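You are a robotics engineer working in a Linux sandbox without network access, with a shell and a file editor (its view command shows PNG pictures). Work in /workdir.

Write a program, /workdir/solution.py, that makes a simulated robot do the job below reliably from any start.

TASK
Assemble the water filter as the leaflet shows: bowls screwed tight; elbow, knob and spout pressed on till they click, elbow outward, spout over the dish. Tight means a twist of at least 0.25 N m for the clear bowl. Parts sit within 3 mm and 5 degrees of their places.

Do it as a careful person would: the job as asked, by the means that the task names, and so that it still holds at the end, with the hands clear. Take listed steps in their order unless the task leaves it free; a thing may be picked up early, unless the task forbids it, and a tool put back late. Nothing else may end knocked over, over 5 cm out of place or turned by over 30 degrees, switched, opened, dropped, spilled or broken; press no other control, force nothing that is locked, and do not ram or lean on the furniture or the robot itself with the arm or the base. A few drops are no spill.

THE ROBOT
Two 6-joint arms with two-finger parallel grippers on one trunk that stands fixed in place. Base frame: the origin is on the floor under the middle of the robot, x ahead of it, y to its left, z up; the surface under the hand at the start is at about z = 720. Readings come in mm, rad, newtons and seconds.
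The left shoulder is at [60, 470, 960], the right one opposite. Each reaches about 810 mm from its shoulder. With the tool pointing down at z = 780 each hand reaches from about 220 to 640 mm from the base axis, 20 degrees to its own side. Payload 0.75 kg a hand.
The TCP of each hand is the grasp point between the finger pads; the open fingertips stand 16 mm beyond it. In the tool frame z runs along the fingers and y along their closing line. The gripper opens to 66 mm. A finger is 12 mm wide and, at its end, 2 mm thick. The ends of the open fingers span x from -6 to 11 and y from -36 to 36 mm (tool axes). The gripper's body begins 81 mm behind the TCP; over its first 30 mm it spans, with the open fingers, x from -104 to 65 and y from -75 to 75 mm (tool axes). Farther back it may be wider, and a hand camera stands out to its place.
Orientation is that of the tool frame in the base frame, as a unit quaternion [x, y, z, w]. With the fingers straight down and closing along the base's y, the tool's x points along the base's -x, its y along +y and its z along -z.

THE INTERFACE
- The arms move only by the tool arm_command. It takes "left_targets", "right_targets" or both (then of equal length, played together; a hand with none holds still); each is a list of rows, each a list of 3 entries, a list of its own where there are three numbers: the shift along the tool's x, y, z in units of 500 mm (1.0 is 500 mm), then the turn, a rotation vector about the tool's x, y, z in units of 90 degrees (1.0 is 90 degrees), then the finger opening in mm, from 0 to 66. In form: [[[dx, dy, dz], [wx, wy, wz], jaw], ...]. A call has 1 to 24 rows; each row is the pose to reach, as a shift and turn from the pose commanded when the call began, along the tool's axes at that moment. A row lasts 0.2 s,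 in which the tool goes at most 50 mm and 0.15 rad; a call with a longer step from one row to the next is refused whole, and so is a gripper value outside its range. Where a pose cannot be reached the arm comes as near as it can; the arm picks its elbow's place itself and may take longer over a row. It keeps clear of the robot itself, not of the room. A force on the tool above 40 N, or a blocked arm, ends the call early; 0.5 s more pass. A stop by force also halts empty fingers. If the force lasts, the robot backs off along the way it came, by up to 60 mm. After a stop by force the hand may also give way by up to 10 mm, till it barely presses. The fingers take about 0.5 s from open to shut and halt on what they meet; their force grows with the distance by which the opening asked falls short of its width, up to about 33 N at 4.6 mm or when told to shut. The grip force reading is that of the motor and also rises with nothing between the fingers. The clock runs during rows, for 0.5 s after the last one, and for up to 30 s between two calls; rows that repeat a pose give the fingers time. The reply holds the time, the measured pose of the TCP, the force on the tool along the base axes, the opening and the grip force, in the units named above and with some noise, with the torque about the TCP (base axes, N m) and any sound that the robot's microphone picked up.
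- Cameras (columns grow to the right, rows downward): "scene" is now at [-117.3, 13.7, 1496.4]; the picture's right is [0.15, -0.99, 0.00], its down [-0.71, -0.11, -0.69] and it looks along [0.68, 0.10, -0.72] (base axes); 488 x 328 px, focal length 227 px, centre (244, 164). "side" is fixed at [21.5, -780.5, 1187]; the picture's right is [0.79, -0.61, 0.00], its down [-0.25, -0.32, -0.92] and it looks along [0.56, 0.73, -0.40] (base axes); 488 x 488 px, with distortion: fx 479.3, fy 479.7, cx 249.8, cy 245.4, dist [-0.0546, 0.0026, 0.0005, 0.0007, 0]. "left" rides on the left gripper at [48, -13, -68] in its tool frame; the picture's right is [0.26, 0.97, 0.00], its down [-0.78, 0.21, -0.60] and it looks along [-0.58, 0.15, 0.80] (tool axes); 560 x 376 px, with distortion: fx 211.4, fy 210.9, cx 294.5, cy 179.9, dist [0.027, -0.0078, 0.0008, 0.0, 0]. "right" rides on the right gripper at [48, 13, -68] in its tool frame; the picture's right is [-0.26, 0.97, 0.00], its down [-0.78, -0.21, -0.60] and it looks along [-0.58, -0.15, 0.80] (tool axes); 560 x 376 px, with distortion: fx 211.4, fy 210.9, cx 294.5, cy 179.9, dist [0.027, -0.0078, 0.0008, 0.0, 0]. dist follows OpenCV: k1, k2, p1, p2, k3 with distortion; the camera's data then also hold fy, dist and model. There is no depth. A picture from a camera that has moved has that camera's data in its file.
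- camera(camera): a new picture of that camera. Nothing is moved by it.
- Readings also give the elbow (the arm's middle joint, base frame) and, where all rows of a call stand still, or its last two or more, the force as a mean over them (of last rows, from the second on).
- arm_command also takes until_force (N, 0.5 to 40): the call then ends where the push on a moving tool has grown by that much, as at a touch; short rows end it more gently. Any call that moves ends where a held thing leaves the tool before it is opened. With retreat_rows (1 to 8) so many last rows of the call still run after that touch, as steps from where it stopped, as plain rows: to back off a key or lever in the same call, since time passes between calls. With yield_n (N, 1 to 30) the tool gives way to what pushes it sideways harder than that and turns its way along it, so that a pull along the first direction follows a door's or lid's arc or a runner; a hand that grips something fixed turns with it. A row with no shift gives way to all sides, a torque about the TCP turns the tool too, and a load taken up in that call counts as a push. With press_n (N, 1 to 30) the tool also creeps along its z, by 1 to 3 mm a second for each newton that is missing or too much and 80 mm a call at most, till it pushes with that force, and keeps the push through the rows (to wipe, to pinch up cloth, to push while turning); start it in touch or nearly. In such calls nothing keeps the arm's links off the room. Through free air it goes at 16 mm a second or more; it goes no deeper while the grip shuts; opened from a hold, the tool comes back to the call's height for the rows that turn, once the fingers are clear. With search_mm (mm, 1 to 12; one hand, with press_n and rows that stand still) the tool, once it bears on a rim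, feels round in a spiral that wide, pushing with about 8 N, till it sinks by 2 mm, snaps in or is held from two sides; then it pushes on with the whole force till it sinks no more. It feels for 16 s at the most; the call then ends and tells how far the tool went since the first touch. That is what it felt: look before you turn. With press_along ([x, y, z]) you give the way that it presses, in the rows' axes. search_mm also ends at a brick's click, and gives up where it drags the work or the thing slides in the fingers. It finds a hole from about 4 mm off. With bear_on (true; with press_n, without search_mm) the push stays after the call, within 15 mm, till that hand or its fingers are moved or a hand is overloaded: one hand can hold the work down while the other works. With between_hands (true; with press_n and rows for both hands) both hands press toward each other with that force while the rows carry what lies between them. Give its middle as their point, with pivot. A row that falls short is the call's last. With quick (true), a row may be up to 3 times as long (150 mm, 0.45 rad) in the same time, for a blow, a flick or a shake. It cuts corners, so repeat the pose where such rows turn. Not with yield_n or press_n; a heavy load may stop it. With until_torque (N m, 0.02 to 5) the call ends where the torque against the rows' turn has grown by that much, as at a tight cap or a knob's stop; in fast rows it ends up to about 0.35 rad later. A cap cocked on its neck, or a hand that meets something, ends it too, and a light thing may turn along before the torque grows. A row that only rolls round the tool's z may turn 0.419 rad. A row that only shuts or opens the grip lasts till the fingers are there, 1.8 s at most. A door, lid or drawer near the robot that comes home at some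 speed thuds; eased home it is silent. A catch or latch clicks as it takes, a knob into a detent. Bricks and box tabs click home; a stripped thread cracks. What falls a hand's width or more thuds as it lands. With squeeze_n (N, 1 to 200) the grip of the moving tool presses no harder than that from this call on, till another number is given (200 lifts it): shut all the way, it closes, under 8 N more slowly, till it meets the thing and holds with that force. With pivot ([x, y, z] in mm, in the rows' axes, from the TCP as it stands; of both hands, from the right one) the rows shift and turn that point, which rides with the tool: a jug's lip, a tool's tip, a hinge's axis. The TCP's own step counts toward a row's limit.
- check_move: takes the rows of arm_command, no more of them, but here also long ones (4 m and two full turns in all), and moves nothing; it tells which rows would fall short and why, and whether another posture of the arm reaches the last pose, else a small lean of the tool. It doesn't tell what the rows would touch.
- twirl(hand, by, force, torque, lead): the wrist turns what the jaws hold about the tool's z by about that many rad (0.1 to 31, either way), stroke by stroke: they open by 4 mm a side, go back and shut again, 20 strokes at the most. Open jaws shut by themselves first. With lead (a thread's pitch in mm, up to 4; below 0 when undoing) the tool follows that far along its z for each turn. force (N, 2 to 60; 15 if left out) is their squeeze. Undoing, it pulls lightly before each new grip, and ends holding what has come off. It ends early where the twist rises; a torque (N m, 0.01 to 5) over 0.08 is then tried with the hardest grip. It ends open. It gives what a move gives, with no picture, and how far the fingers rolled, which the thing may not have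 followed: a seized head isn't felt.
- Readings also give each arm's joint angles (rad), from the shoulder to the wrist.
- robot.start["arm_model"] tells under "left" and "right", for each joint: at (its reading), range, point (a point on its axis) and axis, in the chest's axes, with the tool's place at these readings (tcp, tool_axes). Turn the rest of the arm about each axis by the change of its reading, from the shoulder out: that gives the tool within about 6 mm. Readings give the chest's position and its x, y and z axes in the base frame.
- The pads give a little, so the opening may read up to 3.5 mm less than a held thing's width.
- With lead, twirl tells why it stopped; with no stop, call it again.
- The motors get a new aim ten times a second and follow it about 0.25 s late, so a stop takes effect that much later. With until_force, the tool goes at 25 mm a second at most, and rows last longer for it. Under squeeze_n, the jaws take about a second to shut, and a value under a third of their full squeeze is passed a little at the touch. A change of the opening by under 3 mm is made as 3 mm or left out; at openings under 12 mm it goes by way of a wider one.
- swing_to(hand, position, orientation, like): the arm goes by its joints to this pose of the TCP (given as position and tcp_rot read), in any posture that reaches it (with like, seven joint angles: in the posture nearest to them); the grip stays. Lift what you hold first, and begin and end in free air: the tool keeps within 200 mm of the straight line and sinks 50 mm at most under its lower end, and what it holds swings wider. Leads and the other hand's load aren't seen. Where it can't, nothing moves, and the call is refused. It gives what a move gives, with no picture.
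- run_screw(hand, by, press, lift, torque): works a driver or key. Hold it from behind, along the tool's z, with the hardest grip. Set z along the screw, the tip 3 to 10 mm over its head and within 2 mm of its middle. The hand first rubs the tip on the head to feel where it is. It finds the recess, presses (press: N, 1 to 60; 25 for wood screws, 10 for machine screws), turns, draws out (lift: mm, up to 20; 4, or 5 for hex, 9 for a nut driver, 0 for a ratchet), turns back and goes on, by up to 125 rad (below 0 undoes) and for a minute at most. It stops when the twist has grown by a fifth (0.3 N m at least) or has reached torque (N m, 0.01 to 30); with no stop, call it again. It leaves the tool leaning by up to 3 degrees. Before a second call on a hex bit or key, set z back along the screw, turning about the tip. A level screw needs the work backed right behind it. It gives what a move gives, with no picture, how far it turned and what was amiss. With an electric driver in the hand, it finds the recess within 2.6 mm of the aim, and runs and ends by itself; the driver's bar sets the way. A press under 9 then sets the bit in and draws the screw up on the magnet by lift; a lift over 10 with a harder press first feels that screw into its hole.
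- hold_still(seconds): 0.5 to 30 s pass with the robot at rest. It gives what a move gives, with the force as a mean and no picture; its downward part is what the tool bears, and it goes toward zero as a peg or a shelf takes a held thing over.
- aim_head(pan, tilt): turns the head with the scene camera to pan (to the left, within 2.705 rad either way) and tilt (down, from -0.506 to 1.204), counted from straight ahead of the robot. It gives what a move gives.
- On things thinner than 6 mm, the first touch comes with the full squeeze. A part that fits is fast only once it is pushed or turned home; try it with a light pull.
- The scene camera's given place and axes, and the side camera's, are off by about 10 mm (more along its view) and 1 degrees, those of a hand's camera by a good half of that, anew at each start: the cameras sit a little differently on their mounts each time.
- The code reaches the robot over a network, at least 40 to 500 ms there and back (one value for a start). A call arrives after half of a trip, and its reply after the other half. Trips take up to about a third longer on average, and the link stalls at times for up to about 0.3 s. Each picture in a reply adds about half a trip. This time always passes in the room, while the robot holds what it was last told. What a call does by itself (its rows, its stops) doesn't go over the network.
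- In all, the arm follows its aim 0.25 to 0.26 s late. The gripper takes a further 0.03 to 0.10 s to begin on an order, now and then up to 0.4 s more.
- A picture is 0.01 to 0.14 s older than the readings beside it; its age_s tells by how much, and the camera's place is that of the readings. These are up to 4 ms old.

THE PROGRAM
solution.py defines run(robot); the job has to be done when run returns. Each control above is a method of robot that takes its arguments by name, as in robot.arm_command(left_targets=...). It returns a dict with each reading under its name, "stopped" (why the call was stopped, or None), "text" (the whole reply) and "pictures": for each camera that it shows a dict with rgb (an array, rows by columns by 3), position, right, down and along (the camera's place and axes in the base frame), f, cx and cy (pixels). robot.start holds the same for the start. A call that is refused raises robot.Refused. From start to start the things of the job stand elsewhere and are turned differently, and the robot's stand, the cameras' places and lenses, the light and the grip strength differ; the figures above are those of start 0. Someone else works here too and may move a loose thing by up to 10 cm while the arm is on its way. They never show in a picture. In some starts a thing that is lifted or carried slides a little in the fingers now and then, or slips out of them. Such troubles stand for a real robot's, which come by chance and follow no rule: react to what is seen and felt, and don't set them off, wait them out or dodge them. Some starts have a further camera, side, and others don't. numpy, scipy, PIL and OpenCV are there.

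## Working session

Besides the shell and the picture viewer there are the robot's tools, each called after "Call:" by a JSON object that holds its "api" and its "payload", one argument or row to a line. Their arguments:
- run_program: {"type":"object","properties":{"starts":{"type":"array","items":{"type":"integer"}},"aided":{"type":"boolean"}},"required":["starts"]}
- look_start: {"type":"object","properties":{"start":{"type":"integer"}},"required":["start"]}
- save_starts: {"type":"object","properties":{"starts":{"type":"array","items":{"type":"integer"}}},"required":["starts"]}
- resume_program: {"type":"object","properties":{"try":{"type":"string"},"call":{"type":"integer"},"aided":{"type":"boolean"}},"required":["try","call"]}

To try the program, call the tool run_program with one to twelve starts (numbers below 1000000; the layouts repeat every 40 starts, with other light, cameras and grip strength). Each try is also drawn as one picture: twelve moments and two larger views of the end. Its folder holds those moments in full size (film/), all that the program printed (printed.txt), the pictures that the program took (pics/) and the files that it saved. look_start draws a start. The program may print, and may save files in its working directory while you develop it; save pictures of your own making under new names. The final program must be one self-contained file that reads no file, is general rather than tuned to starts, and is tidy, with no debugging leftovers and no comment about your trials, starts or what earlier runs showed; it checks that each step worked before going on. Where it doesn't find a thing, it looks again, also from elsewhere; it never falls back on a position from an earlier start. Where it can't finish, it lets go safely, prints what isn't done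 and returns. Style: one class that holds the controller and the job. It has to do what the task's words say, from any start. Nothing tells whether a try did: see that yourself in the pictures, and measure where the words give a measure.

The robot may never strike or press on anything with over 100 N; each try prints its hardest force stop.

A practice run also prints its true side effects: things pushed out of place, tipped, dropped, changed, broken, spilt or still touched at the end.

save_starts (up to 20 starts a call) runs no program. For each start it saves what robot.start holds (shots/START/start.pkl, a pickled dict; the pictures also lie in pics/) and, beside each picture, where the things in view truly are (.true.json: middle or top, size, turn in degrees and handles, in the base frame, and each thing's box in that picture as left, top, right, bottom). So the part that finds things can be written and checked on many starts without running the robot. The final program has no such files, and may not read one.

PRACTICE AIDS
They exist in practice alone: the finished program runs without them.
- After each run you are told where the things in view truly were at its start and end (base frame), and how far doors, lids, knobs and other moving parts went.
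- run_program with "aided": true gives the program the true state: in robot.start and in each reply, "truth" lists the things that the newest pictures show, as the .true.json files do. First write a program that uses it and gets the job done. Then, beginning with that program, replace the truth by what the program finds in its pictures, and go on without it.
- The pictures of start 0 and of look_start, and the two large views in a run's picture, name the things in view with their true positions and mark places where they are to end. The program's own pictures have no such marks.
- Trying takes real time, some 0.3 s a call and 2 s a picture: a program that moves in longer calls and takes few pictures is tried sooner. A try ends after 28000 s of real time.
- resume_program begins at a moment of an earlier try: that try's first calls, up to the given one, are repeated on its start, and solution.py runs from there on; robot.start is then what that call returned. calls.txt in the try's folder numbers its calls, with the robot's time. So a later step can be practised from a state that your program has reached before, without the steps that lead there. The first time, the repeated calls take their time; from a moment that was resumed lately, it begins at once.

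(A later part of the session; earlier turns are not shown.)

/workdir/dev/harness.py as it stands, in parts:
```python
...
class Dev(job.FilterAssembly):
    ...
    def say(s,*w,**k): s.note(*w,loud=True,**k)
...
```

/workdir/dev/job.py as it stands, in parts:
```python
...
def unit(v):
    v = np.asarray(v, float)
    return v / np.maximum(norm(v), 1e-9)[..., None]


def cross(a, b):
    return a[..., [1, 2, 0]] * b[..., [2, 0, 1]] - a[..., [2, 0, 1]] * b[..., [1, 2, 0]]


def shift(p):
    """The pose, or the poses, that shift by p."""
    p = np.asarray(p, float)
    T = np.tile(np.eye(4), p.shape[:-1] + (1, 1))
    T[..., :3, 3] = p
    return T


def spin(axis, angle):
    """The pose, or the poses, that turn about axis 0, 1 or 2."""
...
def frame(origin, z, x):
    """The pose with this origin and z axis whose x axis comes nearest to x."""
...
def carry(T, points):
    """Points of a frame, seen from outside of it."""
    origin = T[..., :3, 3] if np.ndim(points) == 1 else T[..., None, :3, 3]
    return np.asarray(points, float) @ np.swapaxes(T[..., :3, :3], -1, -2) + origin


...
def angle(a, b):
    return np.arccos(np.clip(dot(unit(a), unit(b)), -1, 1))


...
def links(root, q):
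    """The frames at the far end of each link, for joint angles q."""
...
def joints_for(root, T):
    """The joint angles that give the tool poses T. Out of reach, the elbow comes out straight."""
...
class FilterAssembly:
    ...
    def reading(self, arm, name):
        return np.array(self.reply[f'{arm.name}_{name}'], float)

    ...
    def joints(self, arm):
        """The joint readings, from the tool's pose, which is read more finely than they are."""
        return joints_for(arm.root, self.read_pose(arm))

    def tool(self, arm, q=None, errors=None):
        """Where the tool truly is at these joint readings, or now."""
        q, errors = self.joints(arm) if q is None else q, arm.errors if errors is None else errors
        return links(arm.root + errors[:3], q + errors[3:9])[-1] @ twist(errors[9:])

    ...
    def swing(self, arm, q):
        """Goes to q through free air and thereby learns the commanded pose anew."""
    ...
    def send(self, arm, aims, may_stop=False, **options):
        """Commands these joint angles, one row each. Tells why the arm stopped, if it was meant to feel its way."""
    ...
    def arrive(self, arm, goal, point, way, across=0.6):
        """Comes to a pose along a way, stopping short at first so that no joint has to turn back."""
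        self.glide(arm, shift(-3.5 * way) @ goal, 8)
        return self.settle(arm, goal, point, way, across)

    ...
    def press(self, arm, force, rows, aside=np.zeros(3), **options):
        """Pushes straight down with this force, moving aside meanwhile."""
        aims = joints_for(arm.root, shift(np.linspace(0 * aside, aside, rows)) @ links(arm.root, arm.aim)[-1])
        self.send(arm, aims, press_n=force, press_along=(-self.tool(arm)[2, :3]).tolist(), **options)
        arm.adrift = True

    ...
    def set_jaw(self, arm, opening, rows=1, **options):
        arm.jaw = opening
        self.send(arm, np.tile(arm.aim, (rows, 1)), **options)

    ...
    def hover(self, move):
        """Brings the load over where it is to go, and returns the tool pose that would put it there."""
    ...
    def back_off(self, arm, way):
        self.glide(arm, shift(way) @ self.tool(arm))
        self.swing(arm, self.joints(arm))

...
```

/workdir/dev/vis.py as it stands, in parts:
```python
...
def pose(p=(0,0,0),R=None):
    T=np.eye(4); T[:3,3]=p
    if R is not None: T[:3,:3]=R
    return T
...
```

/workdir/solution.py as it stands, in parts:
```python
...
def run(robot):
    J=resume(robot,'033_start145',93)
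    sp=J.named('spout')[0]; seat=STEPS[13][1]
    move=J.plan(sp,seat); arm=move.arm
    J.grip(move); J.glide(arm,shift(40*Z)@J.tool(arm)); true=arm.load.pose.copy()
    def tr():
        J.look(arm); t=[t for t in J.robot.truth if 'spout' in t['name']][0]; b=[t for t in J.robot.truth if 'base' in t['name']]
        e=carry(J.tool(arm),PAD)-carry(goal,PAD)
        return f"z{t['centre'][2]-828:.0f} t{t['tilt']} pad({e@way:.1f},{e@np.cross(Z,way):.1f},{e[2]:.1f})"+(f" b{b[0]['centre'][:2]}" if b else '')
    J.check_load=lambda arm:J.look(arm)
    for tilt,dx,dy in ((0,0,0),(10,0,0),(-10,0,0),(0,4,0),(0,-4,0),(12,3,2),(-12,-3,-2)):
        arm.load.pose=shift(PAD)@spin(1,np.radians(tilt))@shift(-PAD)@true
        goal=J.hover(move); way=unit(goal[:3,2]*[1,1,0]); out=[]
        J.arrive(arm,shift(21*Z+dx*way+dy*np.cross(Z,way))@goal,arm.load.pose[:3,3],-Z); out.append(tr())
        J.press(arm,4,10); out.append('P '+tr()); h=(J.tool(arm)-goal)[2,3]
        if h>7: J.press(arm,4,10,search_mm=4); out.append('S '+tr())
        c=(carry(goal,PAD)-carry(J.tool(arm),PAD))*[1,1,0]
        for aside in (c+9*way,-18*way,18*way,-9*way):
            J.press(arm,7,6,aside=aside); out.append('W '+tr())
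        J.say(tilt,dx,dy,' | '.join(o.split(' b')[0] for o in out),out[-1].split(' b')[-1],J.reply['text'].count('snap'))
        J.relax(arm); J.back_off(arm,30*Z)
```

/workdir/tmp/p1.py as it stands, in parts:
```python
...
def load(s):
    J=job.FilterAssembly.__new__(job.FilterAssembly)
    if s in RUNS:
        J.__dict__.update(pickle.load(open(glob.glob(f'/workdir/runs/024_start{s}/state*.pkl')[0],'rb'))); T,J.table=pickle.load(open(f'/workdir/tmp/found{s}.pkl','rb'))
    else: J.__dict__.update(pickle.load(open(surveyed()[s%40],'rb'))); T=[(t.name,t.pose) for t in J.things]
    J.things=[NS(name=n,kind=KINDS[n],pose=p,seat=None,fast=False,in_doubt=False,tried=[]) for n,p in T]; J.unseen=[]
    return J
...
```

```bash
cd /workdir && python3 - <<'EOF'
s=open('solution.py').read()
s=s[:s.index("    for tilt,dx,dy")]+'''    def rock(deg,force,n=7):
        foot=shift(carry(arm.load.pose,7*Z)); sign=np.sign(J.tool(arm)[2,0])
        a=sign*np.radians(deg)*np.r_[np.linspace(0,1,n)[1:],np.linspace(1,0,n)[1:],0]
        aims=joints_for(arm.root,links(arm.root,arm.aim)[-1]@foot@spin(1,a)@inv(foot))
        T=J.tool(arm); print('tilts',np.degrees(angle(T[:3,2],-Z)).round(),np.degrees(angle((T@spin(1,a.max()+a.min()))[:3,2],-Z)).round(),end=' ')
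        J.send(arm,aims,press_n=force,press_along=(-T[2,:3]).tolist()); arm.adrift=True
    for tilt,dx,dy in ((10,0,0),(-10,0,0),(0,4,0),(0,-4,0),(14,2,2),(-14,-2,-2),(0,0,0)):
        arm.load.pose=shift(PAD)@spin(1,np.radians(tilt))@shift(-PAD)@true
        goal=J.hover(move); way=unit(goal[:3,2]*[1,1,0]); out=[]
        J.arrive(arm,shift(21*Z+dx*way+dy*np.cross(Z,way))@goal,arm.load.pose[:3,3],-Z); out.append(tr())
        J.press(arm,4,10); out.append('P '+tr()); h=(J.tool(arm)-goal)[2,3]
        if h>7: J.press(arm,4,10,search_mm=4); out.append('S '+tr())
        rock(18,6); out.append('R '+tr()); F=J.reading(arm,'wrist_force')
        J.swing(arm,J.joints(arm)); J.set_jaw(arm,31,3); out.append('O '+tr()); J.set_jaw(arm,0,squeeze_n=200)
        true=inv(J.tool(arm))@frame(J.base[:3,3]*0+(J.base@seat)[:3,3]+Z,Z,(J.tool(arm)@true)[:3,0])
        J.say(tilt,dx,dy,' | '.join(o.split(' b')[0] for o in out),out[-1].split(' b')[-1],F)
        J.back_off(arm,30*Z)
'''
open('solution.py','w').write(s)
EOF
```

```text
(no output)
```

Call:
{"api": "resume_program", "payload": {
  "try": "033_start145",
  "call": 93,
  "aided": true
}}

```text
start 145: the program ran to its end; ended at 213 s after 73 calls; force stops 2, the hardest at 60 N; side effects: wf spout is still touched; picture: runs/037_start145/film.png
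truly, at the start (base frame, mm): red seal ring middle [264.0, 27.0, 734.0], turned -90.0 degrees; sediment candle middle [491.0, 9.0, 767.0], turned 120.0 degrees; red seal ring middle [265.0, -54.0, 734.0], turned -90.0 degrees; carbon candle middle [310.0, 198.0, 767.0], turned -4.0 degrees; red seal ring middle [264.0, -147.0, 734.0], turned -90.0 degrees; ceramic candle middle [491.0, 197.0, 767.0], turned 9.0 degrees; drip dish middle [601.0, -406.0, 732.0], turned 174.0 degrees; drip grid middle [251.0, -260.0, 727.0], turned 125.0 degrees; clear bowl middle [613.0, 278.0, 748.0], turned -174.0 degrees; clear bowl middle [446.0, 410.0, 748.0], turned -153.0 degrees; clear bowl middle [401.0, 229.0, 748.0], turned 126.0 degrees; blue inlet elbow middle [509.0, -257.0, 729.0], turned -133.0 degrees; green knob middle [292.0, -478.0, 730.0], turned -122.0 degrees; chrome spout middle [427.0, -459.0, 735.0], turned -126.0 degrees; filter base middle [375.0, -98.0, 746.0], turned -90.0 degrees; leaflet middle [646.0, -94.0, 853.0], turned -89.0 degrees
truly, at the end (base frame, mm): red seal ring middle [264.0, 27.0, 734.0], turned -90.0 degrees; sediment candle middle [491.0, 9.0, 767.0], turned 120.0 degrees; red seal ring middle [265.0, -54.0, 734.0], turned -90.0 degrees; carbon candle middle [310.0, 198.0, 767.0], turned -4.0 degrees; red seal ring middle [264.0, -147.0, 734.0], turned -90.0 degrees; ceramic candle middle [491.0, 197.0, 767.0], turned 9.0 degrees; drip dish middle [601.0, -406.0, 732.0], turned 174.0 degrees; drip grid middle [251.0, -260.0, 727.0], turned 125.0 degrees; clear bowl middle [613.0, 278.0, 748.0], turned -174.0 degrees; clear bowl middle [446.0, 410.0, 748.0], turned -153.0 degrees; clear bowl middle [401.0, 229.0, 748.0], turned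 126.0 degrees; blue inlet elbow middle [509.0, -257.0, 729.0], turned -133.0 degrees; green knob middle [292.0, -478.0, 730.0], turned -122.0 degrees; chrome spout middle [397.0, -223.0, 821.0], turned 162.0 degrees; filter base middle [374.0, -100.0, 746.0], turned -90.0 degrees; leaflet middle [646.0, -94.0, 853.0], turned -89.0 degrees
tilts 45.0 63.0 #123 10 0 0 z22 t10 pad(0.5,-0.1,21.1) | P z12 t10 pad(2.2,-1.8,10.8) | S z4 t10 pad(3.5,-0.3,2.6) | R z0 t0 pad(2.6,-1.0,-5.1) | O z0 t0 pad(2.3,-1.0,-5.0) [375.0, -98.0] [-4.3 -4.6 9.3]
tilts 57.0 75.0 #144 -10 0 0 z19 t11 pad(-0.4,0.5,20.8) | P z14 t8 pad(-0.4,0.1,15.5) | S z0 t0 pad(0.8,0.6,1.0) | R z9 t3 pad(-0.7,-1.9,9.5) | O z0 t0 pad(-0.7,-1.6,9.1) [377.0, -100.0] [-0.70 1.00 4.8]
tilts 66.0 84.0 #162 0 4 0 z20 t1 pad(4.0,-0.3,21.3) | P z13 t0 pad(5.5,-1.3,14.9) | S z14 t1 pad(-5.3,-6.7,13.8) | R z26 t8 pad(-11.9,-10.6,26.4) | O z-66 t41 pad(-11.7,-10.7,26.5) [377.0, -100.0] [-3.0 -0.20 7.1]
EXC Trouble('the base is not where it was') track_base:1439 < hover:1455 < run:22 < run:82
```

```bash
cd /workdir && python3 - <<'EOF'
s=open('solution.py').read()
s=s.replace("sign=np.sign(J.tool(arm)[2,0])","sign=-np.sign(J.tool(arm)[2,0])")
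s=s.replace("((10,0,0),(-10,0,0),(0,4,0),(0,-4,0),(14,2,2),(-14,-2,-2),(0,0,0))","((10,0,0),(-10,0,0),(12,1,0),(-12,-1,0),(0,-3,0),(9,2,2),(-9,-2,-2),(0,3,0))")
s=s.replace("        rock(18,6)","        if (J.tool(arm)-goal)[2,3]>9: J.say(tilt,dx,dy,'missed',out[-1]); J.back_off(arm,15*Z); continue\n        rock(18,6)")
open('solution.py','w').write(s)
EOF
```

```text
(no output)
```

Call:
{"api": "resume_program", "payload": {
  "try": "033_start145",
  "call": 93,
  "aided": true
}}

```text
start 145: the program ran to its end; ended at 370 s after 167 calls; force stops 0; side effects: wf spout is still touched; picture: runs/038_start145/film.png
truly, at the start (base frame, mm): red seal ring middle [264.0, 27.0, 734.0], turned -90.0 degrees; sediment candle middle [491.0, 9.0, 767.0], turned 120.0 degrees; red seal ring middle [265.0, -54.0, 734.0], turned -90.0 degrees; carbon candle middle [310.0, 198.0, 767.0], turned -4.0 degrees; red seal ring middle [264.0, -147.0, 734.0], turned -90.0 degrees; ceramic candle middle [491.0, 197.0, 767.0], turned 9.0 degrees; drip dish middle [601.0, -406.0, 732.0], turned 174.0 degrees; drip grid middle [251.0, -260.0, 727.0], turned 125.0 degrees; clear bowl middle [613.0, 278.0, 748.0], turned -174.0 degrees; clear bowl middle [446.0, 410.0, 748.0], turned -153.0 degrees; clear bowl middle [401.0, 229.0, 748.0], turned 126.0 degrees; blue inlet elbow middle [509.0, -257.0, 729.0], turned -133.0 degrees; green knob middle [292.0, -478.0, 730.0], turned -122.0 degrees; chrome spout middle [427.0, -459.0, 735.0], turned -126.0 degrees; filter base middle [375.0, -98.0, 746.0], turned -90.0 degrees; leaflet middle [646.0, -94.0, 853.0], turned -89.0 degrees
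truly, at the end (base frame, mm): red seal ring middle [264.0, 27.0, 734.0], turned -90.0 degrees; sediment candle middle [491.0, 9.0, 767.0], turned 120.0 degrees; red seal ring middle [265.0, -54.0, 734.0], turned -90.0 degrees; carbon candle middle [310.0, 198.0, 767.0], turned -4.0 degrees; red seal ring middle [264.0, -147.0, 734.0], turned -90.0 degrees; ceramic candle middle [491.0, 197.0, 767.0], turned 9.0 degrees; drip dish middle [601.0, -406.0, 732.0], turned 174.0 degrees; drip grid middle [251.0, -260.0, 727.0], turned 125.0 degrees; clear bowl middle [613.0, 278.0, 748.0], turned -174.0 degrees; clear bowl middle [446.0, 410.0, 748.0], turned -153.0 degrees; clear bowl middle [401.0, 229.0, 748.0], turned 126.0 degrees; blue inlet elbow middle [509.0, -257.0, 729.0], turned -133.0 degrees; green knob middle [292.0, -478.0, 730.0], turned -122.0 degrees; chrome spout middle [364.0, -211.0, 857.0], turned -164.0 degrees; filter base middle [376.0, -98.0, 746.0], turned -90.0 degrees; leaflet middle [646.0, -94.0, 853.0], turned -89.0 degrees
tilts 45.0 27.0 #119 10 0 0 z21 t10 pad(-0.5,0.4,20.3) | P z13 t10 pad(1.9,-0.8,11.7) | S z5 t10 pad(4.1,0.4,4.3) | R z1 t1 pad(4.0,-2.6,-3.0) | O z0 t0 pad(3.6,-2.2,-3.2) [376.0, -98.0] [-0.70 -3.4 3.5]
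tilts 57.0 39.0 #138 -10 0 0 z18 t11 pad(-0.2,0.6,20.7) | P z15 t9 pad(0.7,0.4,17.0) | S z0 t0 pad(-0.8,2.7,1.5) | R z0 t0 pad(0.8,2.2,0.2) | O z0 t0 pad(0.6,2.6,0.1) [376.0, -98.0] [-2.70 -1.80 7.7]
tilts 46.0 28.0 #157 12 1 0 z16 t12 pad(1.0,0.2,19.5) | P z5 t11 pad(1.6,0.3,8.9) | S z0 t0 pad(-1.7,1.4,1.3) | R z1 t2 pad(0.6,0.0,0.3) | O z0 t0 pad(0.1,1.0,0.2) [376.0, -98.0] [-1.80 -2.00 5.2]
tilts 59.0 41.0 #176 -12 -1 0 z18 t13 pad(-0.9,-0.1,21.5) | P z12 t13 pad(-1.5,3.1,15.5) | S z5 t13 pad(-1.5,0.1,8.7) | R z1 t2 pad(0.4,0.1,1.1) | O z0 t0 pad(0.4,0.6,1.1) [376.0, -98.0] [-1.60 2.00 8.3]
tilts 57.0 39.0 #199 0 -3 0 z19 t1 pad(-3.3,-0.2,20.2) | P z13 t2 pad(-2.5,-3.2,14.9) | S z0 t1 pad(0.8,0.3,0.8) | R z0 t2 pad(2.1,-0.8,-0.1) | O z0 t0 pad(2.1,-0.6,-0.2) [376.0, -98.0] [-3.0 -2.70 7.4]
tilts 49.0 31.0 #218 9 2 2 z19 t8 pad(2.5,1.7,20.9) | P z11 t8 pad(3.0,2.2,13.4) | S z4 t8 pad(-0.1,0.8,6.4) | R z1 t1 pad(1.0,-0.9,0.5) | O z0 t0 pad(0.5,-0.1,0.6) [376.0, -98.0] [-2.00 -2.50 5.8]
tilts 60.0 42.0 #239 -9 -2 -2 z18 t9 pad(-1.9,-1.2,21.8) | P z12 t10 pad(-2.0,-1.2,15.5) | S z4 t10 pad(-1.7,1.3,8.4) | R z2 t3 pad(-1.1,0.7,3.2) | O z0 t0 pad(-1.1,1.5,3.0) [376.0, -98.0] [-5.6 -0.80 13.9]
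tilts 56.0 38.0 #258 0 3 0 z19 t1 pad(3.7,-0.0,20.9) | P z13 t1 pad(4.3,1.1,14.2) | S z0 t0 pad(0.4,1.0,0.3) | R z0 t0 pad(1.8,0.4,-1.1) | O z0 t0 pad(1.6,1.2,-1.3) [376.0, -98.0] [-2.10 -0.70 6.4]
```

```bash
cd /workdir && wc -l dev/src/*.py && cat dev/build.py && cat tmp/whole_stub.py && cat tmp/ed.py
```

```text
  161 dev/src/a_geo.py
  310 dev/src/b_vis.py
  233 dev/src/c_models.py
  320 dev/src/d_robot.py
  100 dev/src/e_find.py
  242 dev/src/f_plan.py
  391 dev/src/g_handle.py
 1757 total
import glob,sys
def text(): return ''.join(open(f).read() for f in sorted(glob.glob('/workdir/dev/src/*.py')))
if __name__=='__main__':
    open('/workdir/dev/job.py','w').write(text()); compile(text(),'job.py','exec'); print(text().count('\n'),'lines')
import sys; sys.path.insert(0,'/workdir/dev')
from harness import *
@guarded
def run(robot): whole(Dev(robot))
def sub(f,a,b,n=1):
    p='/workdir/dev/src/'+f+('' if f.endswith('.py') else '.py'); s=open(p).read(); assert s.count(a)>=1,(f,a); assert n!=1 or s.count(a)==1,('many',f,a); open(p,'w').write(s.replace(a,b))
```

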